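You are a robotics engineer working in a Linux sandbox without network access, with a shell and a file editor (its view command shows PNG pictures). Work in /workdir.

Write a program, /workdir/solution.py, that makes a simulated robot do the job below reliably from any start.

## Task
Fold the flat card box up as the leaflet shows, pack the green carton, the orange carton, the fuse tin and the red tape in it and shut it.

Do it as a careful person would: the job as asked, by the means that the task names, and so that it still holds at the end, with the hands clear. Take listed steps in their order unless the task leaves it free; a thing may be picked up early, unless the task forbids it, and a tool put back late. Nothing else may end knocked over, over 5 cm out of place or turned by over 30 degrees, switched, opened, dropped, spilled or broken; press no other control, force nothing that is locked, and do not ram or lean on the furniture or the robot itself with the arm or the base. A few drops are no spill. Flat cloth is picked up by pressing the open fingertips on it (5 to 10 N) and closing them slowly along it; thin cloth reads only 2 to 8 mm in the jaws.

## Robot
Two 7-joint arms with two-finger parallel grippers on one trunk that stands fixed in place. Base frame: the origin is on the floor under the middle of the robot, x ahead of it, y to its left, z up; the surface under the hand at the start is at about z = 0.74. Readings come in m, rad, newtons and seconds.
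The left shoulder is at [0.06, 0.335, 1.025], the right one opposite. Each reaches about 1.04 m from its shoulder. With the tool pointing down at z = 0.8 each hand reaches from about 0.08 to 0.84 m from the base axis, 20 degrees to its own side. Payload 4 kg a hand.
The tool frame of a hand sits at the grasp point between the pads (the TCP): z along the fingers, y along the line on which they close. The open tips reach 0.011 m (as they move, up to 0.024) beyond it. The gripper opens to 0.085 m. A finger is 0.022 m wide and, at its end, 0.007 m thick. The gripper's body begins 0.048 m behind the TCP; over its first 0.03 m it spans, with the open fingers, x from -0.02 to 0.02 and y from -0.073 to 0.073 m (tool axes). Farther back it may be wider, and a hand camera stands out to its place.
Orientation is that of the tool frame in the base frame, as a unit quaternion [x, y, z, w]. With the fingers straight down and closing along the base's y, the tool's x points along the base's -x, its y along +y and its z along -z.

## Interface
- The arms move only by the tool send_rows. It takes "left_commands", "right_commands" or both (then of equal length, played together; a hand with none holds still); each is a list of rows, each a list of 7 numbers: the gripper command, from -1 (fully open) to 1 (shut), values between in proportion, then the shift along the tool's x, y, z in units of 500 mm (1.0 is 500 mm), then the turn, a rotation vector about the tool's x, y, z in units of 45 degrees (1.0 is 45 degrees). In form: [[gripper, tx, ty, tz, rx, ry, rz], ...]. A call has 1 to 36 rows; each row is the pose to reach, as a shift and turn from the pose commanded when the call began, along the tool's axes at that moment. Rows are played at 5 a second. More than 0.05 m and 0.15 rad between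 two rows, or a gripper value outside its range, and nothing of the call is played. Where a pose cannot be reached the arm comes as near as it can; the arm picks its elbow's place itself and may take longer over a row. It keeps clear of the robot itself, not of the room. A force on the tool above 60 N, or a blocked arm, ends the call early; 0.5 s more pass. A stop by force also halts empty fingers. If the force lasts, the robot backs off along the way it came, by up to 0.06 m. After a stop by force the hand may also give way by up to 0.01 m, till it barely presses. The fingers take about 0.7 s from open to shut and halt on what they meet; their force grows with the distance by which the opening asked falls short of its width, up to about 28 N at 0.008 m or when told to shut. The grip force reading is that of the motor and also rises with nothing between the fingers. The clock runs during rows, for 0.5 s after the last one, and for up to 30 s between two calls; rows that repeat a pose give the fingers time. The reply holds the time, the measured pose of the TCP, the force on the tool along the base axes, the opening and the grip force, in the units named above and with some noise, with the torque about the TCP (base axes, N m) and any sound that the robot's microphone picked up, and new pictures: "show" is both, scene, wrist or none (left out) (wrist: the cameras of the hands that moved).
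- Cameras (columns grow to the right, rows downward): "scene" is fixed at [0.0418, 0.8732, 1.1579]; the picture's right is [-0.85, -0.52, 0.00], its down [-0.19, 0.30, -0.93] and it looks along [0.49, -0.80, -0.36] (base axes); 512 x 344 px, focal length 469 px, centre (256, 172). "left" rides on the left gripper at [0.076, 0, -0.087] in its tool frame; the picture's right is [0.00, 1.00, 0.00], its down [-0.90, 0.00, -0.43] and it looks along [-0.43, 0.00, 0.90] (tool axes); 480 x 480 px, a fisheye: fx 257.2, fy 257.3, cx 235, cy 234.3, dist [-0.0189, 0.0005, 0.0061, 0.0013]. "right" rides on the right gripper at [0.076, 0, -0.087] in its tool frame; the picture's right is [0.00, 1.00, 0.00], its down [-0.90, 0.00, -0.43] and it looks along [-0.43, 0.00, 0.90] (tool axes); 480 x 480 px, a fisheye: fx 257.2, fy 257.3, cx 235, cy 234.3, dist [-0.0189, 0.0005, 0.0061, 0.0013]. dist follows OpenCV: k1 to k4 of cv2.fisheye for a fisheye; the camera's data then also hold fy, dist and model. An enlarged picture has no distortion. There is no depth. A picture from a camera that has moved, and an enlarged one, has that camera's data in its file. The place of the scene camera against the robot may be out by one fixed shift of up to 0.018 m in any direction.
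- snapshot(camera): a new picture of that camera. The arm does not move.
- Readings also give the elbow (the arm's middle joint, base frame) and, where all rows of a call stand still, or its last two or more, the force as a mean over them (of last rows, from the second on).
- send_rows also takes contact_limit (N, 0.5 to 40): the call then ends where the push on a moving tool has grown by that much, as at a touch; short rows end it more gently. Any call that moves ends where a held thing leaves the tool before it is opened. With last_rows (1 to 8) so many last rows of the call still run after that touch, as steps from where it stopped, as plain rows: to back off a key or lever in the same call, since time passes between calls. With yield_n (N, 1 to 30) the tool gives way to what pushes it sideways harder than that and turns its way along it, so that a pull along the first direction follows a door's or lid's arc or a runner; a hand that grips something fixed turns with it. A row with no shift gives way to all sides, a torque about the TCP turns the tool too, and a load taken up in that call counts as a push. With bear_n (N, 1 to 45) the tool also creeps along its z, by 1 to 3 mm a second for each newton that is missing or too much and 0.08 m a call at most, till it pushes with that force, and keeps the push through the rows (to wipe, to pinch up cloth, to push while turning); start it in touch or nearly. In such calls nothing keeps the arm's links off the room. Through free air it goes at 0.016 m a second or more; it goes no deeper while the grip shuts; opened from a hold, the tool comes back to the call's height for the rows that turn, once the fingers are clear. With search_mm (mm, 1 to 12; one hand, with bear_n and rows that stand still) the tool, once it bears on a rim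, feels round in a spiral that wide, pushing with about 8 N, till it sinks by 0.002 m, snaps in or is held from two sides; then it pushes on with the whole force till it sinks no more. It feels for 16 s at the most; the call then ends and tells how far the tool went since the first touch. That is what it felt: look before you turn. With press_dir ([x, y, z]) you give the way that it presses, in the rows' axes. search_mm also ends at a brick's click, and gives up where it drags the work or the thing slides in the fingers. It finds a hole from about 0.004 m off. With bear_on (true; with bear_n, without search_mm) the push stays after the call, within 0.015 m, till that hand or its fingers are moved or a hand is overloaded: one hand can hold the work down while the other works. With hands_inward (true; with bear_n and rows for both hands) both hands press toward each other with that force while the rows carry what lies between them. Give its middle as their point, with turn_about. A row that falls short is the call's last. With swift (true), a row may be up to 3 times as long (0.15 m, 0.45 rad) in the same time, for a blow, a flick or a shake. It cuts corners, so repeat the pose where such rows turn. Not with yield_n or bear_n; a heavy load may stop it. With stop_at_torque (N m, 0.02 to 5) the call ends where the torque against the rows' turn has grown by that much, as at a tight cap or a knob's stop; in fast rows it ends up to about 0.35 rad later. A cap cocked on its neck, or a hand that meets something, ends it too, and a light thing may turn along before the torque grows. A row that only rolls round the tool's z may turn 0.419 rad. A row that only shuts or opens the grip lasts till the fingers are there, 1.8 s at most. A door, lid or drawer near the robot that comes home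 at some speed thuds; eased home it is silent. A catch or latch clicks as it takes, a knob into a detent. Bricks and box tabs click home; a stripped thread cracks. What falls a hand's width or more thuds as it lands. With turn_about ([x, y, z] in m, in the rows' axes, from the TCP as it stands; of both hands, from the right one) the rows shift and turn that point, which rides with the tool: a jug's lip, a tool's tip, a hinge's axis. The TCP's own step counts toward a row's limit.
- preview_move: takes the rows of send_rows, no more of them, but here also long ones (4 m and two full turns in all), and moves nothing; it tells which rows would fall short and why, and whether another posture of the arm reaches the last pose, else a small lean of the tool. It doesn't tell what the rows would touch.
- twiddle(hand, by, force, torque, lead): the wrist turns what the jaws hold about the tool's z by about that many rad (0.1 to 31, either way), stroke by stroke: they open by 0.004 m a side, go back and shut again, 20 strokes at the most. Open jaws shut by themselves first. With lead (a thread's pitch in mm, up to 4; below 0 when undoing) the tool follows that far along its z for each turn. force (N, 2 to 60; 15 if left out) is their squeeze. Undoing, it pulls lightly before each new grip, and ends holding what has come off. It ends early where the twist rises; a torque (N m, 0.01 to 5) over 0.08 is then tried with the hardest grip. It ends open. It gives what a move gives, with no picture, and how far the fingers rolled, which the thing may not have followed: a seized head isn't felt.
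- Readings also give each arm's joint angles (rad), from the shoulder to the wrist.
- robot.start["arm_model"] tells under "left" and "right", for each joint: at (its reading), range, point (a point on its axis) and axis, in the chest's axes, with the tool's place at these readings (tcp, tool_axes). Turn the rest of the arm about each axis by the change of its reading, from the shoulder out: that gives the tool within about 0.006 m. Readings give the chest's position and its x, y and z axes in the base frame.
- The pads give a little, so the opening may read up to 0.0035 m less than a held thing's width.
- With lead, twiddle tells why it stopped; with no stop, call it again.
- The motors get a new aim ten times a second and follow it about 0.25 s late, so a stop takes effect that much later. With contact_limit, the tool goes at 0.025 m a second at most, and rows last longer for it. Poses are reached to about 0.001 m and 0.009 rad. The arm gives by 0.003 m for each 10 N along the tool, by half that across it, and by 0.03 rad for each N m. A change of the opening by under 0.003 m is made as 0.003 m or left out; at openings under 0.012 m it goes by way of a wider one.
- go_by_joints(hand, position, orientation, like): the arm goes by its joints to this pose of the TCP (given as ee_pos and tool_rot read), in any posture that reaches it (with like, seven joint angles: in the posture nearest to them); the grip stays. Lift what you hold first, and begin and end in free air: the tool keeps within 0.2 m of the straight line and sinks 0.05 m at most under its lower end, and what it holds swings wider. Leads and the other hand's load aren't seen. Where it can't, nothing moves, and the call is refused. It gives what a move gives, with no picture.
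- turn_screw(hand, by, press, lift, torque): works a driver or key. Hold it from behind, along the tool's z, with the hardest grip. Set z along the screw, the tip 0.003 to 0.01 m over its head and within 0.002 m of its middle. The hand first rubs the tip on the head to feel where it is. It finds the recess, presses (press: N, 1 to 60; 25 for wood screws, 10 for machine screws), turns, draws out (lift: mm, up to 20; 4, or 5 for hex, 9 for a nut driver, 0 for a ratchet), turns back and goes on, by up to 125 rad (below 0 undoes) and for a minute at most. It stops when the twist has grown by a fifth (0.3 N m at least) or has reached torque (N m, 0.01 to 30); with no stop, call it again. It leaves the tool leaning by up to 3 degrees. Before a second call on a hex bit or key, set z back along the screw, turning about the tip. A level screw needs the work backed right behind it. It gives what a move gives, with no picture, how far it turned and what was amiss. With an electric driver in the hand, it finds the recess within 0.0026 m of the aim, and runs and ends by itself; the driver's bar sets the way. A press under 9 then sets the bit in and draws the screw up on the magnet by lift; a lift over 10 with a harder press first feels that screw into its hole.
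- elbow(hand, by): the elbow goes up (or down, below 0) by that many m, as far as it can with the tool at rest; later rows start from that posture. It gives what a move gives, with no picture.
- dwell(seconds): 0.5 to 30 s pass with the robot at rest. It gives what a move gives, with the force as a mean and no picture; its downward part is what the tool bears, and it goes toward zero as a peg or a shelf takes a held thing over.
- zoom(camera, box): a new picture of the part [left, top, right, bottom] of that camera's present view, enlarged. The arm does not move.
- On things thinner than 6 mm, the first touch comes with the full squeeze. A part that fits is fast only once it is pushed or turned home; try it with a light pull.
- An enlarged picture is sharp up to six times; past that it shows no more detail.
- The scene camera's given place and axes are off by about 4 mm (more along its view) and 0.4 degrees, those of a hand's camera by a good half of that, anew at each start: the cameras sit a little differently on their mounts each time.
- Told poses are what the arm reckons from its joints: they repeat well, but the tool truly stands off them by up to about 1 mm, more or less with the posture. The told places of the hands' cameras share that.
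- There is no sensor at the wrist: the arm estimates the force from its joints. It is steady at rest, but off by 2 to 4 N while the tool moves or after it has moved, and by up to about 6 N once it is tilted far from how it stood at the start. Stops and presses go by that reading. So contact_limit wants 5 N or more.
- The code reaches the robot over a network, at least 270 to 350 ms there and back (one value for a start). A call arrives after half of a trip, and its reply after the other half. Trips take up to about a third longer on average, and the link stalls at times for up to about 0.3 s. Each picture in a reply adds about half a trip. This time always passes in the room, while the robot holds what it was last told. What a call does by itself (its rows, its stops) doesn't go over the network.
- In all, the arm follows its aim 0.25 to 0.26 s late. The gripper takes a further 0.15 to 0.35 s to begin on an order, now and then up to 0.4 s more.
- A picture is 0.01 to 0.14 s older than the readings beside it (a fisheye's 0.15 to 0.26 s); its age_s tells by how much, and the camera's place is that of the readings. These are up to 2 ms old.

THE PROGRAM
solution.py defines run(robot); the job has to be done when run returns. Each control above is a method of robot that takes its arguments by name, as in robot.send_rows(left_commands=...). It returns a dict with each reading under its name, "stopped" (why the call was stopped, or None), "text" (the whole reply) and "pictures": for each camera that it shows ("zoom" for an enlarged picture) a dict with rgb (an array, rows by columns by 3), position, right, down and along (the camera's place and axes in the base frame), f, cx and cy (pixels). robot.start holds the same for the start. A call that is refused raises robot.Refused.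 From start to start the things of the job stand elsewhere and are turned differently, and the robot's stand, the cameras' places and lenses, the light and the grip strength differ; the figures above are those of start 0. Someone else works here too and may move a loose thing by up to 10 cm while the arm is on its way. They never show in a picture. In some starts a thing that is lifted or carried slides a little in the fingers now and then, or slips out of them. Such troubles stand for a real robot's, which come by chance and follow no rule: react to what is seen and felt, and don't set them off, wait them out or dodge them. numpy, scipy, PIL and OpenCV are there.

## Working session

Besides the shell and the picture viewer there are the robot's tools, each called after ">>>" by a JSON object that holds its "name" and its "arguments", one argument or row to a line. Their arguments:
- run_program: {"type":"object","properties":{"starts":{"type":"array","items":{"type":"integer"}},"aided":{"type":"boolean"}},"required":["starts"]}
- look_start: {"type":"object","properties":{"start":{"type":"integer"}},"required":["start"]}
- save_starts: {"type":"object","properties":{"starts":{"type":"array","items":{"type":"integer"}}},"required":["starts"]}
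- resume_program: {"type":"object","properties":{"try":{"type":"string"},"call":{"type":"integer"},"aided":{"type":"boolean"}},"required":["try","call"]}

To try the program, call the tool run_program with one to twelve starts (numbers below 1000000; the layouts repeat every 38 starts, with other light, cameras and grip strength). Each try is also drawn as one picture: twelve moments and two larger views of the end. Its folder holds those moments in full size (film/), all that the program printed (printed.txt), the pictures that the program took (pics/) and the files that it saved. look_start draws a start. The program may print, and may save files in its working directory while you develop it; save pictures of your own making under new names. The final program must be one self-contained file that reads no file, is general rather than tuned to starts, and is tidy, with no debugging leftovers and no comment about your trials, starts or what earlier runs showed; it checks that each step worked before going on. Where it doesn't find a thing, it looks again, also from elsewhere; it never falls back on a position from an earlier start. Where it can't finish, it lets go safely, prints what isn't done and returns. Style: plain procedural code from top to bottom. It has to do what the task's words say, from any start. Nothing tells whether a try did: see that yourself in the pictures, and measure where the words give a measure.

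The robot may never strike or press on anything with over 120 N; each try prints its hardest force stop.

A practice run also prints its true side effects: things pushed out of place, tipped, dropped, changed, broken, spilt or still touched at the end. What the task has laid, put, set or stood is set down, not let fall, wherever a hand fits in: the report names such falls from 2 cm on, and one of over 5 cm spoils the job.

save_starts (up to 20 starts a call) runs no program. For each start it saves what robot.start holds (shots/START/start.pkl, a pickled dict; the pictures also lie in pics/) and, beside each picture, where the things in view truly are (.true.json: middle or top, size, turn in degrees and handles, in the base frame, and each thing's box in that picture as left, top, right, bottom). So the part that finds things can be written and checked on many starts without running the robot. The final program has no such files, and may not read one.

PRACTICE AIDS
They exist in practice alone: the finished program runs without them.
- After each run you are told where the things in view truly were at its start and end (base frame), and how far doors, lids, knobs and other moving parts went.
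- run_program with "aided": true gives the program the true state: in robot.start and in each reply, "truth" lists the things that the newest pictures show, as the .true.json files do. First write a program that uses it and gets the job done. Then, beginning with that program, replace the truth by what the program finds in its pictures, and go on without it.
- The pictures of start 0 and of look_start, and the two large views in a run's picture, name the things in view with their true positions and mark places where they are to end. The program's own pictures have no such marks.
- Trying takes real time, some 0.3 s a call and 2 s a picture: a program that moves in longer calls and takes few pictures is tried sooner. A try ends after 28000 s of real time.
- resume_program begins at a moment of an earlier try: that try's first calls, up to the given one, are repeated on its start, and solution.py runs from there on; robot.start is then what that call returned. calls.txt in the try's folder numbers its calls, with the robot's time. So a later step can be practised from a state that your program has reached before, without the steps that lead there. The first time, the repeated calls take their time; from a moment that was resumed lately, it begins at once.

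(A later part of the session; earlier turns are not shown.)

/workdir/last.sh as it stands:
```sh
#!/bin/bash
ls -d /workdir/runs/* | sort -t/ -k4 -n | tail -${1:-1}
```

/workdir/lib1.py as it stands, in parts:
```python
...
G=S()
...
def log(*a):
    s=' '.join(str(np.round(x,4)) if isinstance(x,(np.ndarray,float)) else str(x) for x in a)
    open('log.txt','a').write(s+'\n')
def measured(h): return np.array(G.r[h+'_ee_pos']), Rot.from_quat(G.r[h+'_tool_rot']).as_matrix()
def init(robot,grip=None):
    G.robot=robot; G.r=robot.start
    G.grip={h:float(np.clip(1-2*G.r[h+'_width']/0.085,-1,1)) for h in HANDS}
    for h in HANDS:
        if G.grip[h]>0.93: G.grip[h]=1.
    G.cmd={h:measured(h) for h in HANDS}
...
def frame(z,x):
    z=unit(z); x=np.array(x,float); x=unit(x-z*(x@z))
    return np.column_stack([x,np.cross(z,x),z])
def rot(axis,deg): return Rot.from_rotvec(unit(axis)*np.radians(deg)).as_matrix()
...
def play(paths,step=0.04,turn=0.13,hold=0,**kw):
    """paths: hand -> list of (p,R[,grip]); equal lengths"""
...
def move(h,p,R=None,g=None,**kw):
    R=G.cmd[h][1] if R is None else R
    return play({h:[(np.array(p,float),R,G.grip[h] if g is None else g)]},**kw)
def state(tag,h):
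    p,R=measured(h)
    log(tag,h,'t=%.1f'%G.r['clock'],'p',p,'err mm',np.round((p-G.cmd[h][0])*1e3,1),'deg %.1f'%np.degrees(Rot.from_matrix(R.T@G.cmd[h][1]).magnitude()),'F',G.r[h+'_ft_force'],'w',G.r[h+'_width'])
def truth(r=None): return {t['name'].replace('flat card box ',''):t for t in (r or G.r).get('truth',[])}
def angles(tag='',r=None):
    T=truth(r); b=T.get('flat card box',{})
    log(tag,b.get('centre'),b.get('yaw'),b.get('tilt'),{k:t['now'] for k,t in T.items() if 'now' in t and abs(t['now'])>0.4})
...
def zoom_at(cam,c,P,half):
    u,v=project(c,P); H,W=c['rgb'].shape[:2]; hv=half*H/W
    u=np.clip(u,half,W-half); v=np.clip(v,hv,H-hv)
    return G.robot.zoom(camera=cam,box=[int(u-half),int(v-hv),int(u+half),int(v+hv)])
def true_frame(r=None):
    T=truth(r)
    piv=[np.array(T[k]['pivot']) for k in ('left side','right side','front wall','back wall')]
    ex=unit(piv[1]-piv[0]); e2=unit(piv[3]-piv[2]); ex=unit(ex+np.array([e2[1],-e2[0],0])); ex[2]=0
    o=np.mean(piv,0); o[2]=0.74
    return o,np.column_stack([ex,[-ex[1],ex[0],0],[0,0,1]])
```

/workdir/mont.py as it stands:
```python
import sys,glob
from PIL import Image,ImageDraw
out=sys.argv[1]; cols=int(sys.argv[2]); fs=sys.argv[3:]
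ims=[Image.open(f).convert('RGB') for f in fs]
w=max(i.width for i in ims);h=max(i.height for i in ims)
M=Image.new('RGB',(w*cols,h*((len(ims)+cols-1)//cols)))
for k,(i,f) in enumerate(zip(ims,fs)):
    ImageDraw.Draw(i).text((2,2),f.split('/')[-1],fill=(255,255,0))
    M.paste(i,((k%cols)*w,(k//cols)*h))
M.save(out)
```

```bash
cd /workdir; d=$(./last.sh); cat $d/log.txt; python3 mont.py /tmp/a.png 2 $(ls $d/pics/*zoom.png | tail -4)
```

```text
[0.5235 0.0632 0.74  ] [-0.0478 -0.9989  0.    ]
hold right t=24.7 p [0.5224 0.0231 0.7648] err mm [0. 0. 0.] deg 0.0 F [-5.8, -5.1, 24.6] w 0.0
near left t=26.2 p [0.5302 0.2158 0.7646] err mm [-0.6 -0.3  0.1] deg 0.3 F [1.0, 0.3, 0.4] w 0.0
x -0.141 left t=27.8 p [0.53   0.2108 0.7639] err mm [-0.6 -0.3 -0.4] deg 0.3 F [1.9, 0.3, -1.0] w 0.0
    right t=27.8 p [0.5225 0.0232 0.7648] err mm [0.1 0.1 0. ] deg 0.1 F [-5.5, -4.9, 24.5] w 0.0
x -0.139 left t=29.5 p [0.5301 0.2104 0.7642] err mm [-0.4  1.3 -0.1] deg 0.5 F [0.9, 2.8, -1.1] w 0.0
    right t=29.5 p [0.5226 0.0233 0.7648] err mm [0.2 0.2 0. ] deg 0.1 F [-5.3, -4.9, 24.4] w 0.0
x -0.137 left t=31.1 p [0.5302 0.2102 0.7643] err mm [-0.2  3.1  0. ] deg 0.5 F [1.5, 4.5, -1.2] w 0.0
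    right t=31.1 p [0.5226 0.0233 0.7648] err mm [0.2 0.2 0. ] deg 0.1 F [-5.3, -4.9, 24.4] w 0.0
x -0.135 left t=32.8 p [0.5302 0.2098 0.7643] err mm [-0.1  4.7  0. ] deg 0.7 F [1.3, 7.2, -0.8] w 0.0
    right t=32.8 p [0.5227 0.0233 0.7648] err mm [0.3 0.2 0. ] deg 0.1 F [-5.3, -4.8, 24.5] w 0.0
arc 3 left t=34.8 p [0.5302 0.2098 0.7657] err mm [-0.1  4.8 -0.9] deg 0.6 F [1.2, 5.7, -1.9] w 0.0
    right t=34.8 p [0.5228 0.0233 0.7648] err mm [0.4 0.2 0. ] deg 0.1 F [-5.3, -4.9, 24.4] w 0.0
 [0.525, 0.064, 0.741] -93.0 0 {'left side': 2.2}
arc 6 left t=37.6 p [0.5303 0.2096 0.7673] err mm [ 0.   4.7 -1.6] deg 0.8 F [1.4, 7.4, -2.2] w 0.0
    right t=37.6 p [0.5228 0.0233 0.7648] err mm [0.4 0.2 0. ] deg 0.1 F [-5.0, -4.9, 24.5] w 0.0
 [0.525, 0.064, 0.741] -93.0 0 {'left side': 4.1}
arc 10 left t=40.4 p [0.5304 0.2093 0.7701] err mm [ 0.1  4.8 -1.8] deg 0.8 F [3.1, 6.2, -2.9] w 0.0
    right t=40.4 p [0.5229 0.0233 0.7648] err mm [0.5 0.2 0. ] deg 0.1 F [-4.9, -4.9, 24.3] w 0.0
 [0.525, 0.064, 0.741] -93.0 0 {'left side': 7.7}
arc 30 left t=43.1 p [0.53   0.2001 0.7862] err mm [-0.   0.2 -0.1] deg 0.3 F [2.1, 0.7, 0.7] w 0.0
    right t=43.1 p [0.5229 0.0232 0.7648] err mm [0.5 0.1 0. ] deg 0.1 F [-4.7, -4.6, 24.1] w 0.0
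 [0.525, 0.064, 0.741] -93.0 0 {}
arc 50 left t=45.4 p [0.5291 0.1914 0.7978] err mm [-0.5  0.  -0.2] deg 0.3 F [0.3, 1.2, 1.0] w 0.0
    right t=45.4 p [0.523  0.0233 0.7648] err mm [0.6 0.2 0. ] deg 0.1 F [-4.4, -4.5, 24.0] w 0.0
 [0.525, 0.064, 0.741] -93.0 0 {}
released [0.525, 0.064, 0.741] -93.0 0 {}
```

View /tmp/a.png

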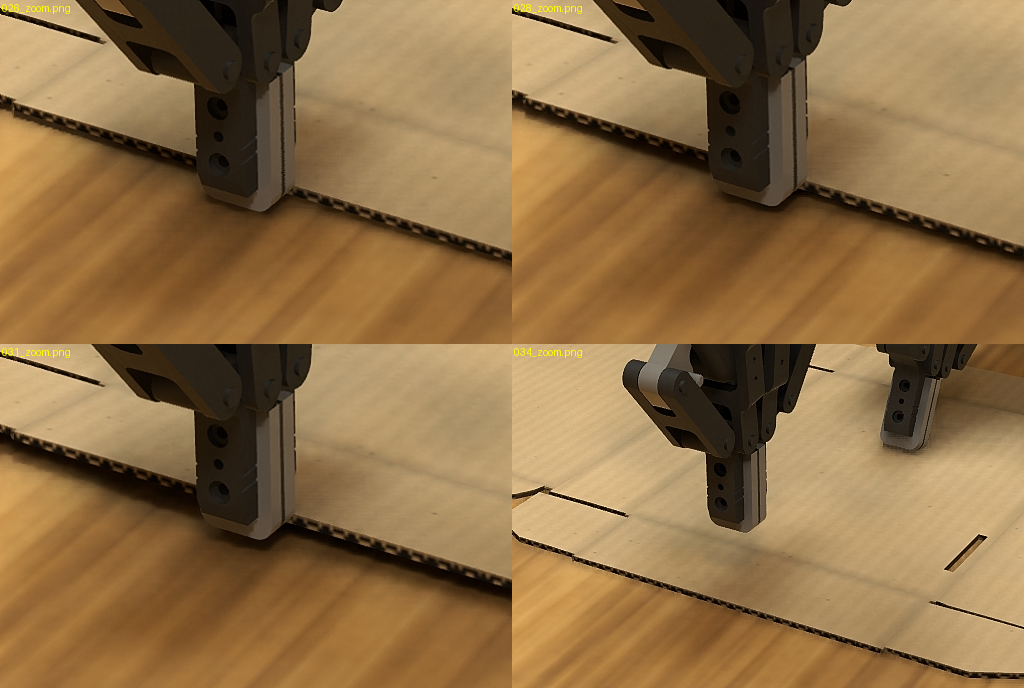

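```bash
cd /workdir; cat > prog.py <<'E'
def run(robot):
    init(robot)
    sc=robot.start['pictures']['scene']
    o,B=true_frame(); log(o,B[:,0])
    W=lambda x,y,z: o+B@np.array([x,y,z])
    D=frame([0,0,-1],-B[:,1])
    TIP=0.024
    Rr=G.cmd['right'][1]
    move('right',G.cmd['right'][0],hold=8,bear_n=30,bear_on=True,press_dir=list(Rr.T@[0,0,-1])); state('hold','right')
    def at(x,z): return W(x-0.007,0,z+TIP),D
    play({'left':[at(-0.146,0.0003)]},hold=2); state('near','left')
    for x in (-0.135,-0.131):
        play({'left':[at(x,0.0)]},hold=3,step=0.003); state('x %.3f'%x,'left'); state('   ','right')
    r=0.0345
    for a0,a1 in ((0,10),(10,15),(15,20),(20,25),(25,30),(30,40),(40,50),(50,60)):
        play({'left':[at(-0.0965-r*np.cos(a),0.0003+0.040*np.sin(a)) for a in np.radians(np.linspace(a0,a1,4)[1:])]},hold=3,show='wrist'); state('arc %d'%a1,'left'); angles()
    zoom_at('scene',sc,W(-0.1,0,0.03),70)
    play({'left':[at(-0.16,0.03)]},hold=3,show='wrist'); angles('released')
    robot.dwell(seconds=10); G.r=robot.snapshot(camera='left'); angles('later')
E
cat lib1.py prog.py > solution.py
```

```text
(no output)
```

>>> {"name": "resume_program", "arguments": {
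  "try": "runs/006_start8",
  "call": 11,
  "aided": true
}}

```text
start 8: the program ran to its end; ended at 63 s after 16 calls; force stops 0; side effects: spares is still touched; picture: runs/009_start8/film.png
truly, at the start (base frame, m): flat card box middle [0.524, 0.063, 0.741], turned -93.0 degrees; green carton middle [0.407, -0.323, 0.765], turned -88.0 degrees; flat card box inside top [0.525, 0.063, 0.743], turned -93.0 degrees; orange carton middle [0.323, -0.325, 0.763], turned -88.0 degrees; fuse tin middle [0.404, -0.206, 0.761], turned -178.0 degrees; red tape middle [0.32, -0.208, 0.76], turned -178.0 degrees; flat card box inner wall middle [0.368, 0.07, 0.741], turned to 0.0 degrees (shut 90.0, open 0.0); flat card box wall top middle [0.393, 0.069, 0.741], turned to -0.0 degrees (shut 90.0, open 0.0); flat card box front wall middle [0.419, 0.068, 0.741], turned to -0.0 degrees (shut 90.0, open 0.0); flat card box right front ear middle [0.411, -0.051, 0.741], turned to -0.0 degrees (shut 90.0, open 0.0); small goods board middle [0.363, -0.262, 0.745], turned -178.0 degrees; flat card box left front ear middle [0.422, 0.187, 0.741], turned to -0.0 degrees (shut 90.0, open 0.0); flat card box right side middle [0.518, -0.056, 0.741], turned to 0.0 degrees (shut 90.0, open 0.0); flat card box left side middle [0.529, 0.182, 0.741], turned to 0.0 degrees (shut 90.0, open 0.0); flat card box back wall middle [0.628, 0.058, 0.741], turned to -0.0 degrees (shut 90.0, open 0.0); flat card box right back ear middle [0.622, -0.06, 0.741], turned to 0.0 degrees (shut 90.0, open 0.0)
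truly, at the end (base frame, m): flat card box middle [0.525, 0.065, 0.741], turned -92.0 degrees; green carton middle [0.407, -0.323, 0.765], turned -88.0 degrees; flat card box inside top [0.527, 0.065, 0.743], turned -92.0 degrees; orange carton middle [0.323, -0.325, 0.763], turned -88.0 degrees; fuse tin middle [0.404, -0.206, 0.761], turned -178.0 degrees; red tape middle [0.32, -0.208, 0.76], turned -178.0 degrees; flat card box left side middle [0.53, 0.184, 0.741], turned to 0.0 degrees (shut 90.0, open 0.0); flat card box right side middle [0.52, -0.054, 0.742], turned to 0.0 degrees (shut 90.0, open 0.0); flat card box front wall middle [0.421, 0.069, 0.742], turned to 0.0 degrees (shut 90.0, open 0.0); flat card box back wall middle [0.63, 0.06, 0.741], turned to 0.0 degrees (shut 90.0, open 0.0); flat card box left back ear middle [0.634, 0.179, 0.742], turned to 0.0 degrees (shut 90.0, open 0.0); flat card box left front ear middle [0.424, 0.188, 0.742], turned to 0.0 degrees (shut 90.0, open 0.0); flat card box right back ear middle [0.624, -0.059, 0.742], turned to 0.0 degrees (shut 90.0, open 0.0); flat card box right front ear middle [0.414, -0.05, 0.742], turned to 0.0 degrees (shut 90.0, open 0.0); flat card box wall top middle [0.395, 0.07, 0.742], turned to -0.0 degrees (shut 90.0, open 0.0); flat card box inner wall middle [0.37, 0.071, 0.742], turned to -0.0 degrees (shut 90.0, open 0.0)
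truly, parts that move: flat card box inner wall turns from 90 (shut) to 0 (open) degrees: 0 at the start, 0 to 0 on the way, -0 at the end; flat card box wall top turns from 90 (shut) to 0 (open) degrees: -0 at the start, -0 to -0 on the way, -0 at the end; flat card box front wall turns from 90 (shut) to 0 (open) degrees: -0 at the start, -0 to -0 on the way, 0 at the end; flat card box right front ear turns from 90 (shut) to 0 (open) degrees: -0 at the start, -0 to -0 on the way, 0 at the end; flat card box left front ear turns from 90 (shut) to 0 (open) degrees: -0 at the start, -0 to -0 on the way, 0 at the end; flat card box right side turns from 90 (shut) to 0 (open) degrees: 0 at the start, 0 to 0 on the way, 0 at the end; flat card box left side turns from 90 (shut) to 0 (open) degrees: 0 at the start, 0 to 0 on the way, 0 at the end; flat card box back wall turns from 90 (shut) to 0 (open) degrees: -0 at the start, -0 to -0 on the way, 0 at the end
```

```bash
cd /workdir; d=$(./last.sh); cat $d/log.txt; python3 mont.py /tmp/a.png 2 $(ls $d/pics/*.png | tail -4)
```

```text
[0.5235 0.0632 0.74  ] [-0.0478 -0.9989  0.    ]
hold right t=24.7 p [0.5224 0.0231 0.7647] err mm [0. 0. 0.] deg 0.0 F [-7.4, -6.7, 29.6] w 0.0
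near left t=26.2 p [0.5303 0.2162 0.7643] err mm [-0.5  0.1  0. ] deg 0.3 F [0.4, 0.6, 0.2] w 0.0
x -0.135 left t=28.4 p [0.5306 0.2057 0.7667] err mm [0.3 0.6 2.7] deg 0.3 F [2.2, 2.5, 4.1] w 0.0
    right t=28.4 p [0.5226 0.0233 0.7647] err mm [0.2 0.2 0. ] deg 0.2 F [-6.9, -6.3, 29.5] w 0.0
x -0.131 left t=30.3 p [0.5307 0.2021 0.7666] err mm [0.6 1.  2.6] deg 0.3 F [1.6, 3.7, 5.2] w 0.0
    right t=30.3 p [0.5226 0.0233 0.7647] err mm [0.2 0.2 0. ] deg 0.2 F [-6.7, -6.2, 29.4] w 0.0
arc 10 left t=32.3 p [0.5294 0.2008 0.7711] err mm [-0.7  0.2 -0.1] deg 0.3 F [1.5, 1.6, -0.1] w 0.0
 [0.525, 0.064, 0.741] -93.0 0 {}
arc 15 left t=34.6 p [0.5299 0.2002 0.7745] err mm [-0.1  0.3 -0.2] deg 0.3 F [-0.3, 0.4, -1.9] w 0.0
 [0.525, 0.064, 0.741] -93.0 0 {}
arc 20 left t=36.8 p [0.5298 0.1992 0.7779] err mm [-0.2  0.2 -0.1] deg 0.3 F [1.0, 0.4, -1.3] w 0.0
 [0.525, 0.064, 0.741] -93.0 0 {}
arc 25 left t=39.1 p [0.5294 0.1983 0.7805] err mm [-0.5  0.4 -0.7] deg 0.3 F [0.7, 0.6, -1.9] w 0.0
 [0.525, 0.064, 0.741] -93.0 0 {}
arc 30 left t=41.3 p [0.5293 0.197  0.7839] err mm [-0.6  0.5 -0.4] deg 0.3 F [1.7, 0.2, -0.9] w 0.0
 [0.525, 0.064, 0.741] -93.0 0 {}
arc 40 left t=43.5 p [0.5297 0.193  0.7895] err mm [-0.  -0.  -0.5] deg 0.3 F [1.2, 2.0, 1.0] w 0.0
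 [0.525, 0.064, 0.741] -92.0 0 {}
arc 50 left t=45.8 p [0.5294 0.1886 0.7945] err mm [-0.1 -0.2 -0.4] deg 0.3 F [0.1, 1.9, 1.6] w 0.0
 [0.525, 0.064, 0.741] -92.0 0 {}
arc 60 left t=48.1 p [0.5288 0.1837 0.7985] err mm [-0.5 -0.2 -0.4] deg 0.3 F [0.3, 0.0, 0.2] w 0.0
 [0.525, 0.064, 0.741] -92.0 0 {}
released [0.525, 0.064, 0.741] -92.0 0 {}
later [0.525, 0.065, 0.741] -92.0 0 {}
```

View /tmp/a.png

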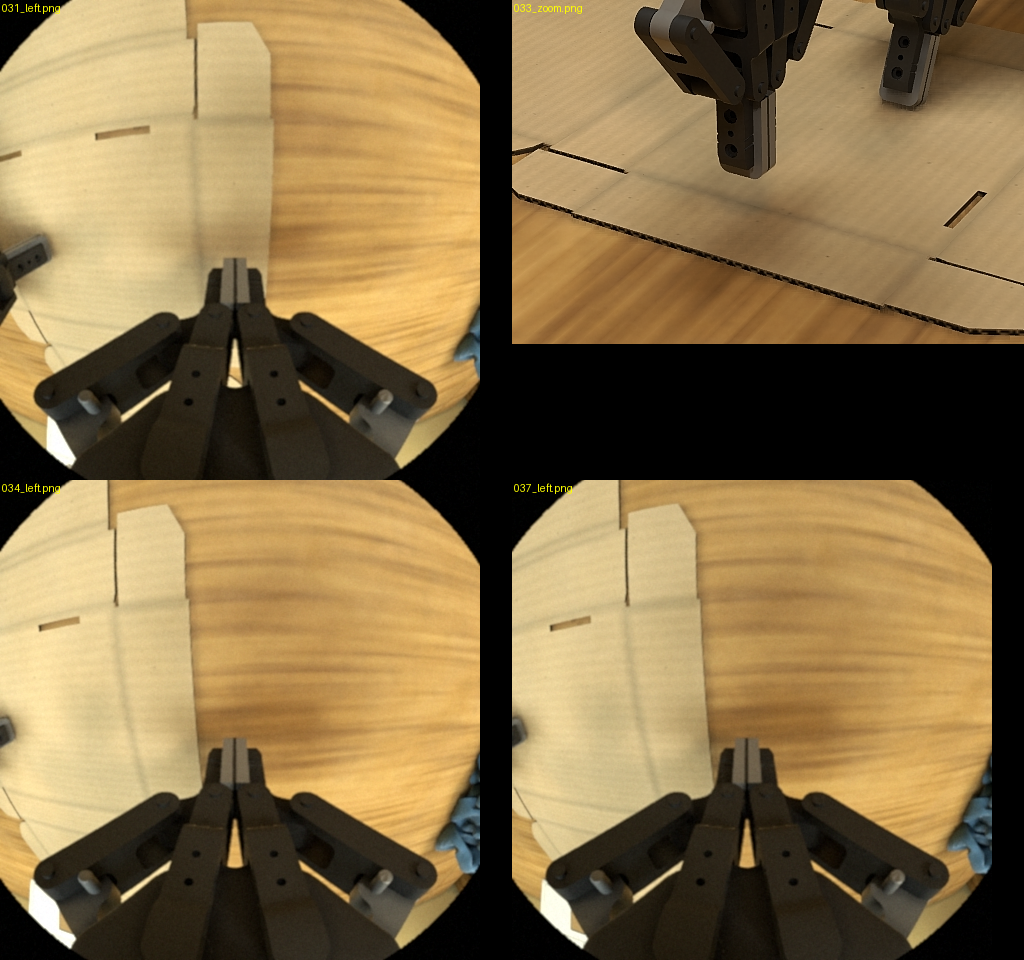

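```bash
cd /workdir; cat > prog.py <<'E'
def run(robot):
    init(robot)
    sc=robot.start['pictures']['scene']
    o,B=true_frame(); log(o,B[:,0])
    W=lambda x,y,z: o+B@np.array([x,y,z])
    D=frame([0,0,-1],-B[:,1])
    Rr=G.cmd['right'][1]
    move('right',G.cmd['right'][0],hold=8,bear_n=20,bear_on=True,press_dir=list(Rr.T@[0,0,-1])); state('hold','right')
    R=rot(B[:,1],-5)@D
    edge=np.array([0,0.0425,0.011])
    def at(x,z,R=R): return W(x,0,z)-R@edge,R,-1.
    play({'left':[(G.cmd['left'][0]+[0,0,0.02],D,1.),at(-0.15,0.02)]},hold=4); state('near','left')
    play({'left':[at(-0.15,0.006)]},hold=1)
    play({'left':[at(-0.15,-0.004)]},step=0.002,contact_limit=6); state('touch','left')
    p,Rm=measured('left'); z0=(p+Rm@edge)[2]-0.74; log('z0',z0)
    for x in (-0.143,-0.139,-0.135):
        play({'left':[at(x,z0+0.0003)]},hold=3,step=0.003); state('x %.3f'%x,'left')
    r=0.0375
    for a0,a1 in ((0,10),(10,20),(20,30),(30,40),(40,50),(50,60)):
        play({'left':[at(-0.0965-r*np.cos(a),z0+0.0003+0.040*np.sin(a)) for a in np.radians(np.linspace(a0,a1,4)[1:])]},hold=3,show='wrist'); state('arc %d'%a1,'left'); angles()
        if a1 in(10,30,60): zoom_at('scene',sc,W(-0.13,0,0.02),45)
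    play({'left':[at(-0.16,0.03)]},hold=3,show='wrist'); angles('released')
    robot.dwell(seconds=10); G.r=robot.snapshot(camera='left'); angles('later')
E
cat lib1.py prog.py > solution.py
```

```text
(no output)
```

>>> {"name": "resume_program", "arguments": {
  "try": "runs/006_start8",
  "call": 11,
  "aided": true
}}

```text
start 8: the program ran to its end; ended at 65 s after 19 calls; force stops 0; side effects: spares is still touched; picture: runs/010_start8/film.png
truly, at the start (base frame, m): flat card box middle [0.524, 0.063, 0.741], turned -93.0 degrees; green carton middle [0.407, -0.323, 0.765], turned -88.0 degrees; flat card box inside top [0.525, 0.063, 0.743], turned -93.0 degrees; orange carton middle [0.323, -0.325, 0.763], turned -88.0 degrees; fuse tin middle [0.404, -0.206, 0.761], turned -178.0 degrees; red tape middle [0.32, -0.208, 0.76], turned -178.0 degrees; flat card box inner wall middle [0.368, 0.07, 0.741], turned to 0.0 degrees (shut 90.0, open 0.0); flat card box wall top middle [0.393, 0.069, 0.741], turned to -0.0 degrees (shut 90.0, open 0.0); flat card box front wall middle [0.419, 0.068, 0.741], turned to -0.0 degrees (shut 90.0, open 0.0); flat card box right front ear middle [0.411, -0.051, 0.741], turned to -0.0 degrees (shut 90.0, open 0.0); small goods board middle [0.363, -0.262, 0.745], turned -178.0 degrees; flat card box left front ear middle [0.422, 0.187, 0.741], turned to -0.0 degrees (shut 90.0, open 0.0); flat card box right side middle [0.518, -0.056, 0.741], turned to 0.0 degrees (shut 90.0, open 0.0); flat card box left side middle [0.529, 0.182, 0.741], turned to 0.0 degrees (shut 90.0, open 0.0); flat card box back wall middle [0.628, 0.058, 0.741], turned to -0.0 degrees (shut 90.0, open 0.0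); flat card box right back ear middle [0.622, -0.06, 0.741], turned to 0.0 degrees (shut 90.0, open 0.0)
truly, at the end (base frame, m): flat card box middle [0.525, 0.064, 0.741], turned -93.0 degrees; green carton middle [0.407, -0.323, 0.765], turned -88.0 degrees; flat card box inside top [0.526, 0.063, 0.743], turned -93.0 degrees; orange carton middle [0.323, -0.325, 0.763], turned -88.0 degrees; fuse tin middle [0.404, -0.206, 0.761], turned -178.0 degrees; red tape middle [0.32, -0.208, 0.76], turned -178.0 degrees; flat card box left side middle [0.53, 0.182, 0.745], turned to 8.1 degrees (shut 90.0, open 0.0); flat card box right side middle [0.519, -0.056, 0.742], turned to 0.0 degrees (shut 90.0, open 0.0); flat card box left back ear middle [0.633, 0.178, 0.745], turned to 0.0 degrees (shut 90.0, open 0.0); flat card box left front ear middle [0.423, 0.187, 0.745], turned to 0.0 degrees (shut 90.0, open 0.0); flat card box front wall middle [0.421, 0.068, 0.742], turned to 0.0 degrees (shut 90.0, open 0.0); flat card box back wall middle [0.629, 0.059, 0.741], turned to 0.0 degrees (shut 90.0, open 0.0); flat card box right back ear middle [0.623, -0.06, 0.742], turned to 0.0 degrees (shut 90.0, open 0.0); flat card box right front ear middle [0.413, -0.051, 0.742], turned to 0.0 degrees (shut 90.0, open 0.0); flat card box wall top middle [0.395, 0.069, 0.742], turned to -0.0 degrees (shut 90.0, open 0.0); flat card box inner wall middle [0.369, 0.07, 0.742], turned to -0.0 degrees (shut 90.0, open 0.0)
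truly, parts that move: flat card box inner wall turns from 90 (shut) to 0 (open) degrees: 0 at the start, 0 to 0 on the way, -0 at the end; flat card box wall top turns from 90 (shut) to 0 (open) degrees: -0 at the start, -0 to -0 on the way, -0 at the end; flat card box front wall turns from 90 (shut) to 0 (open) degrees: -0 at the start, -0 to -0 on the way, 0 at the end; flat card box right front ear turns from 90 (shut) to 0 (open) degrees: -0 at the start, -0 to -0 on the way, 0 at the end; flat card box left front ear turns from 90 (shut) to 0 (open) degrees: -0 at the start, -0 to -0 on the way, 0 at the end; flat card box right side turns from 90 (shut) to 0 (open) degrees: 0 at the start, 0 to 0 on the way, 0 at the end; flat card box left side turns from 90 (shut) to 0 (open) degrees: 0 at the start, 0 to 24 on the way, 8.1 at the end; flat card box back wall turns from 90 (shut) to 0 (open) degrees: -0 at the start, -0 to -0 on the way, 0 at the end
```

```bash
cd /workdir; d=$(./last.sh); cat $d/log.txt; python3 mont.py /tmp/a.png 3 $(ls $d/pics/*zoom.png | tail -3)
```

```text
[0.5235 0.0632 0.74  ] [-0.0478 -0.9989  0.    ]
hold right t=24.7 p [0.5219 0.0229 0.7648] err mm [0. 0. 0.] deg 0.0 F [-4.2, -4.0, 19.6] w 0.0
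near left t=27.2 p [0.5283 0.1715 0.7743] err mm [-0.4 -0.2 -0.4] deg 0.3 F [2.3, 1.4, -0.9] w 0.0853
   > stopped in row 5 (left hand): the force on the tool changed by as much as was asked; the commanded pose now lies on the row's line, as far along as the tool got
   stopped stopped in row 5 (left hand): the force on the tool changed by as much as was asked; the commanded pose now lies on the row's line, as far along as the tool got
touch left t=30.6 p [0.5281 0.1717 0.7544] err mm [0. 0. 0.] deg 0.0 F [0.7, 1.4, 0.7] w 0.0853
z0 0.0
x -0.143 left t=32.6 p [0.5288 0.1651 0.7549] err mm [ 0.4  0.3 -0.1] deg 0.3 F [2.7, 3.4, 1.4] w 0.0853
x -0.139 left t=34.5 p [0.5285 0.1628 0.7552] err mm [0.3 2.  0.2] deg 0.3 F [1.3, 5.1, -0.6] w 0.0853
x -0.135 left t=36.4 p [0.5286 0.1625 0.755 ] err mm [0.6 5.7 0. ] deg 0.5 F [1.5, 9.6, -0.3] w 0.0855
arc 10 left t=38.5 p [0.5289 0.1621 0.7598] err mm [ 1.   6.9 -2.1] deg 0.4 F [0.8, 11.5, -1.6] w 0.0855
 [0.524, 0.063, 0.741] -93.0 0 {'left side': 6.5}
arc 20 left t=41.2 p [0.5289 0.1606 0.7661] err mm [ 1.1  7.1 -2.6] deg 0.4 F [3.4, 11.2, -3.5] w 0.0855
 [0.524, 0.063, 0.741] -93.0 0 {'left side': 14.7}
arc 30 left t=43.5 p [0.5287 0.158  0.7729] err mm [ 1.   7.3 -2.1] deg 0.4 F [3.0, 11.1, 0.6] w 0.0855
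 [0.524, 0.063, 0.741] -93.0 0 {'left side': 23.9}
arc 40 left t=46.3 p [0.5274 0.1473 0.7805] err mm [-0.1  0.3 -0.2] deg 0.4 F [0.5, 0.7, -0.2] w 0.0853
 [0.524, 0.063, 0.741] -93.0 0 {'left side': 8.1}
arc 50 left t=48.5 p [0.5279 0.1427 0.7856] err mm [ 0.6  0.3 -0. ] deg 0.4 F [1.7, 1.8, -0.7] w 0.0853
 [0.524, 0.063, 0.741] -93.0 0 {'left side': 8.1}
arc 60 left t=50.8 p [0.5275 0.137  0.7896] err mm [ 0.5 -0.  -0. ] deg 0.4 F [1.1, 1.2, -0.1] w 0.0853
 [0.525, 0.063, 0.741] -93.0 0 {'left side': 8.1}
released [0.525, 0.063, 0.741] -93.0 0 {'left side': 8.1}
later [0.525, 0.064, 0.741] -93.0 0 {'left side': 8.1}
```

View /tmp/a.png

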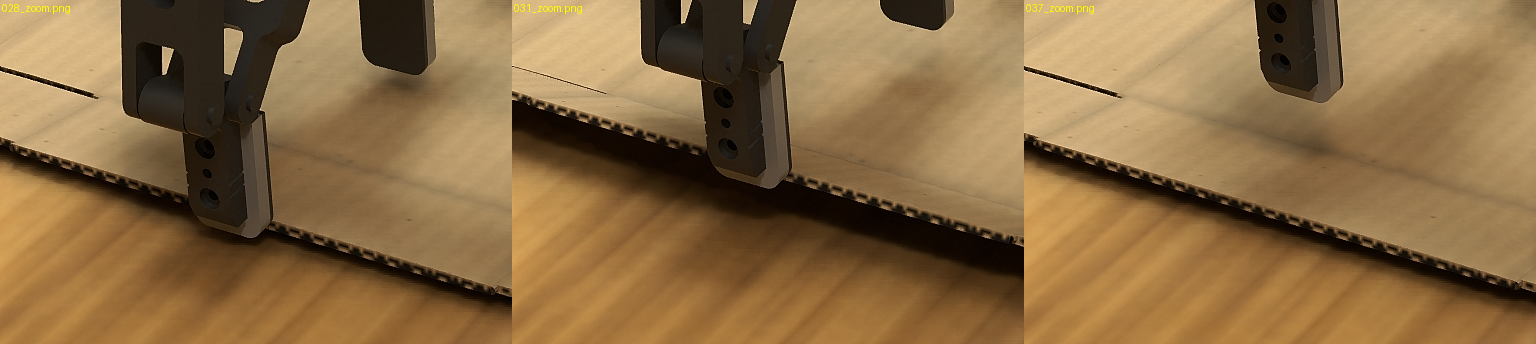

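```bash
cd /workdir; cat > prog.py <<'E'
def run(robot):
    init(robot)
    sc=robot.start['pictures']['scene']
    o,B=true_frame(); log(o,B[:,0])
    W=lambda x,y,z: o+B@np.array([x,y,z])
    D=frame([0,0,-1],-B[:,1])
    Rr=G.cmd['right'][1]
    move('right',G.cmd['right'][0]+[0,0,0.01]); move('right',G.cmd['right'][0]+B[:,0]*0.04); move('right',G.cmd['right'][0]-[0,0,0.008])
    move('right',G.cmd['right'][0],hold=8,bear_n=25,bear_on=True,press_dir=list(Rr.T@[0,0,-1])); state('hold','right')
    R=rot(B[:,1],-5)@D
    edge=np.array([0,0.0425,0.011])
    def at(x,z,R=R): return W(x,0,z)-R@edge,R,-1.
    play({'left':[(G.cmd['left'][0]+[0,0,0.02],D,1.),at(-0.15,0.02)]},hold=4); state('near','left')
    play({'left':[at(-0.15,0.006)]},hold=1)
    z0=0
    play({'left':[at(-0.147,0.0003)]},hold=1,step=0.003)
    for x in (-0.135,-0.129):
        play({'left':[at(x,z0+0.0003)]},hold=3,step=0.003); state('x %.3f'%x,'left')
    r=0.032
    for a0,a1 in ((0,20),(20,35),(35,50),(50,60)):
        play({'left':[at(-0.0965-r*np.cos(a),z0+0.0003+0.036*np.sin(a)) for a in np.radians(np.linspace(a0,a1,4)[1:])]},hold=3,show='wrist'); state('arc %d'%a1,'left'); angles()
    play({'left':[at(-0.16,0.03)]},hold=3,show='wrist',step=0.01); angles('released')
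    R=rot(B[:,1],-15)@D
    for A in (45,60,90,110,130):
        a0=np.radians(truth()['left side']['now'])
        r=0.036
        path=[at(-0.152,0.03,R),at(-0.152,0.002,R)]
        play({'left':path})
        play({'left':[at(-0.0965-(r+0.0)*np.cos(a)-0.0014*np.sin(a),0.0014+r*np.sin(a)-0.0014*np.cos(a),R) for a in np.linspace(a0,np.radians(A),10)]},hold=4,show='wrist',step=0.01); state('arc %d'%A,'left'); angles()
        a=np.radians(A)
        play({'left':[at(-0.0965-r*np.cos(a)-0.0014*np.sin(a),0.0014+r*np.sin(a)-0.0014*np.cos(a),R) for a in np.linspace(a,a*0.3,6)]+[at(-0.15,0.03,R)]},hold=3,show='wrist',step=0.01); state('free','left'); angles('released')
    robot.dwell(seconds=20); G.r=robot.snapshot(camera='left'); angles('later')
    zoom_at('scene',sc,W(-0.1,0,0.02),70)
E
cat lib1.py prog.py > solution.py
```

```text
(no output)
```

>>> {"name": "resume_program", "arguments": {
  "try": "runs/006_start8",
  "call": 11,
  "aided": true
}}

```text
start 8: the program ran to its end; ended at 118 s after 32 calls; force stops 0; side effects: spares is still touched; picture: runs/011_start8/film.png
truly, at the start (base frame, m): flat card box middle [0.524, 0.063, 0.741], turned -93.0 degrees; green carton middle [0.407, -0.323, 0.765], turned -88.0 degrees; flat card box inside top [0.525, 0.063, 0.743], turned -93.0 degrees; orange carton middle [0.323, -0.325, 0.763], turned -88.0 degrees; fuse tin middle [0.404, -0.206, 0.761], turned -178.0 degrees; red tape middle [0.32, -0.208, 0.76], turned -178.0 degrees; flat card box inner wall middle [0.368, 0.07, 0.741], turned to 0.0 degrees (shut 90.0, open 0.0); flat card box wall top middle [0.393, 0.069, 0.741], turned to -0.0 degrees (shut 90.0, open 0.0); flat card box front wall middle [0.419,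 0.068, 0.741], turned to -0.0 degrees (shut 90.0, open 0.0); flat card box right front ear middle [0.411, -0.051, 0.741], turned to -0.0 degrees (shut 90.0, open 0.0); small goods board middle [0.363, -0.262, 0.745], turned -178.0 degrees; flat card box left front ear middle [0.422, 0.187, 0.741], turned to -0.0 degrees (shut 90.0, open 0.0); flat card box right side middle [0.518, -0.056, 0.741], turned to 0.0 degrees (shut 90.0, open 0.0); flat card box left side middle [0.529, 0.182, 0.741], turned to 0.0 degrees (shut 90.0, open 0.0); flat card box back wall middle [0.628, 0.058, 0.741], turned to -0.0 degrees (shut 90.0, open 0.0); flat card box right back ear middle [0.622, -0.06, 0.741], turned to 0.0 degrees (shut 90.0, open 0.0)
truly, at the end (base frame, m): flat card box middle [0.526, 0.064, 0.741], turned -92.0 degrees; green carton middle [0.407, -0.323, 0.765], turned -88.0 degrees; flat card box inside top [0.528, 0.064, 0.743], turned -92.0 degrees; orange carton middle [0.323, -0.325, 0.763], turned -88.0 degrees; fuse tin middle [0.404, -0.206, 0.761], turned -178.0 degrees; red tape middle [0.32, -0.208, 0.76], turned -178.0 degrees; flat card box left side middle [0.531, 0.169, 0.762], turned to 67.2 degrees (shut 90.0, open 0.0); flat card box right side middle [0.522, -0.055, 0.742], turned to 0.0 degrees (shut 90.0, open 0.0); flat card box left front ear middle [0.424, 0.173, 0.762], turned to 0.0 degrees (shut 90.0, open 0.0); flat card box left back ear middle [0.634, 0.165, 0.762], turned to 0.0 degrees (shut 90.0, open 0.0); flat card box right back ear middle [0.625, -0.059, 0.742], turned to 0.0 degrees (shut 90.0, open 0.0); flat card box right front ear middle [0.415, -0.051, 0.742], turned to -0.0 degrees (shut 90.0, open 0.0); flat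 card box front wall middle [0.422, 0.068, 0.742], turned to 0.0 degrees (shut 90.0, open 0.0); flat card box back wall middle [0.631, 0.06, 0.741], turned to 0.0 degrees (shut 90.0, open 0.0); flat card box wall top middle [0.396, 0.069, 0.742], turned to -0.0 degrees (shut 90.0, open 0.0); flat card box inner wall middle [0.371, 0.07, 0.742], turned to -0.0 degrees (shut 90.0, open 0.0)
truly, parts that move: flat card box inner wall turns from 90 (shut) to 0 (open) degrees: 0 at the start, 0 to 0 on the way, -0 at the end; flat card box wall top turns from 90 (shut) to 0 (open) degrees: -0 at the start, -0 to -0 on the way, -0 at the end; flat card box front wall turns from 90 (shut) to 0 (open) degrees: -0 at the start, -0 to -0 on the way, 0 at the end; flat card box right front ear turns from 90 (shut) to 0 (open) degrees: -0 at the start, -0 to -0 on the way, -0 at the end; flat card box left front ear turns from 90 (shut) to 0 (open) degrees: -0 at the start, -0 to -0 on the way, 0 at the end; flat card box right side turns from 90 (shut) to 0 (open) degrees: 0 at the start, 0 to 0 on the way, 0 at the end; flat card box left side turns from 90 (shut) to 0 (open) degrees: 0 at the start, 0 to 126 on the way, 67.2 at the end; flat card box back wall turns from 90 (shut) to 0 (open) degrees: -0 at the start, -0 to -0 on the way, 0 at the end
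```

```bash
cd /workdir; d=$(./last.sh); cat $d/log.txt; python3 mont.py /tmp/a.png 3 $(ls $d/pics/*.png | tail -6)
```

```text
[0.5235 0.0632 0.74  ] [-0.0478 -0.9989  0.    ]
hold right t=27.9 p [ 0.5198 -0.017   0.7647] err mm [0. 0. 0.] deg 0.0 F [-6.1, -4.2, 23.5] w 0.0
near left t=30.4 p [0.5281 0.1718 0.7746] err mm [-0.6  0.1 -0.1] deg 0.2 F [0.9, 0.9, -0.4] w 0.0853
x -0.135 left t=35.6 p [0.5283 0.1627 0.755 ] err mm [0.3 5.9 0. ] deg 0.7 F [2.7, 7.6, 1.1] w 0.0853
x -0.129 left t=37.4 p [0.5286 0.1622 0.7546] err mm [ 0.9 11.4 -0.4] deg 1.2 F [2.2, 15.3, 1.7] w 0.0855
arc 20 left t=39.5 p [0.5289 0.1596 0.7654] err mm [ 1.3 11.3 -1.9] deg 1.1 F [3.3, 15.0, 0.4] w 0.0855
 [0.525, 0.063, 0.741] -92.0 0 {'left side': 13.7}
arc 35 left t=41.7 p [0.5288 0.1551 0.7756] err mm [ 1.4 10.6 -0. ] deg 1.3 F [2.0, 13.4, -0.2] w 0.0855
 [0.525, 0.062, 0.741] -92.0 0 {'left side': 27.8}
arc 50 left t=44.0 p [0.5287 0.1478 0.7851] err mm [1.6 8.9 2.6] deg 1.5 F [4.3, 14.4, 5.2] w 0.0855
 [0.525, 0.062, 0.741] -93.0 0 {'left side': 42.3}
arc 60 left t=46.2 p [0.5285 0.1423 0.7898] err mm [1.6 8.  3.7] deg 1.6 F [0.3, 12.2, 9.2] w 0.0855
 [0.525, 0.062, 0.741] -93.0 0 {'left side': 51.6}
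released [0.525, 0.062, 0.741] -93.0 0 {'left side': 23.6}
arc 45 left t=54.5 p [0.528  0.1503 0.7876] err mm [0.4 2.4 0.1] deg 0.4 F [2.7, 3.9, -0.9] w 0.0853
 [0.525, 0.062, 0.741] -92.0 0 {'left side': 46.1}
free left t=58.0 p [0.5285 0.1745 0.7918] err mm [-0.3 -0.4  0.2] deg 0.2 F [1.9, 0.2, -1.9] w 0.0853
released [0.525, 0.063, 0.741] -92.0 0 {'left side': 24.4}
arc 60 left t=63.5 p [0.5281 0.1435 0.7934] err mm [ 0.9  2.8 -0.1] deg 0.5 F [3.1, 5.6, -2.4] w 0.0853
 [0.526, 0.063, 0.741] -92.0 0 {'left side': 57.6}
free left t=67.0 p [0.5282 0.1745 0.7916] err mm [-0.6 -0.4 -0. ] deg 0.2 F [2.0, 0.4, -0.9] w 0.0853
released [0.526, 0.063, 0.741] -92.0 0 {'left side': 28.8}
arc 90 left t=72.5 p [0.5269 0.1258 0.7994] err mm [0.5 2.9 0.4] deg 0.5 F [2.6, 3.3, -0.7] w 0.0853
 [0.526, 0.063, 0.741] -92.0 0 {'left side': 83.4}
free left t=76.0 p [0.5285 0.1749 0.7915] err mm [-0.3 -0.  -0.1] deg 0.2 F [2.0, -0.3, 0.1] w 0.0853
released [0.526, 0.063, 0.741] -92.0 0 {'left side': 43.2}
arc 110 left t=81.8 p [0.526  0.1115 0.7978] err mm [0.2 1.  0.5] deg 0.4 F [1.7, 5.4, -1.1] w 0.0853
 [0.526, 0.063, 0.741] -92.0 0 {'left side': 105.4}
free left t=85.3 p [0.5284 0.1745 0.7923] err mm [-0.4 -0.4  0.7] deg 0.2 F [1.9, 1.3, -2.0] w 0.0853
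released [0.526, 0.063, 0.741] -92.0 0 {'left side': 55.3}
arc 130 left t=91.3 p [0.5251 0.0995 0.793 ] err mm [-0.1  0.1  1.5] deg 0.4 F [-0.8, 2.9, 3.1] w 0.0853
 [0.526, 0.063, 0.741] -92.0 0 {'left side': 126.0}
free left t=95.7 p [0.5284 0.175  0.7924] err mm [-0.4  0.1  0.8] deg 0.2 F [2.0, 0.5, 0.9] w 0.0853
released [0.526, 0.063, 0.741] -92.0 0 {'left side': 67.2}
later [0.526, 0.064, 0.741] -92.0 0 {'left side': 67.2}
```

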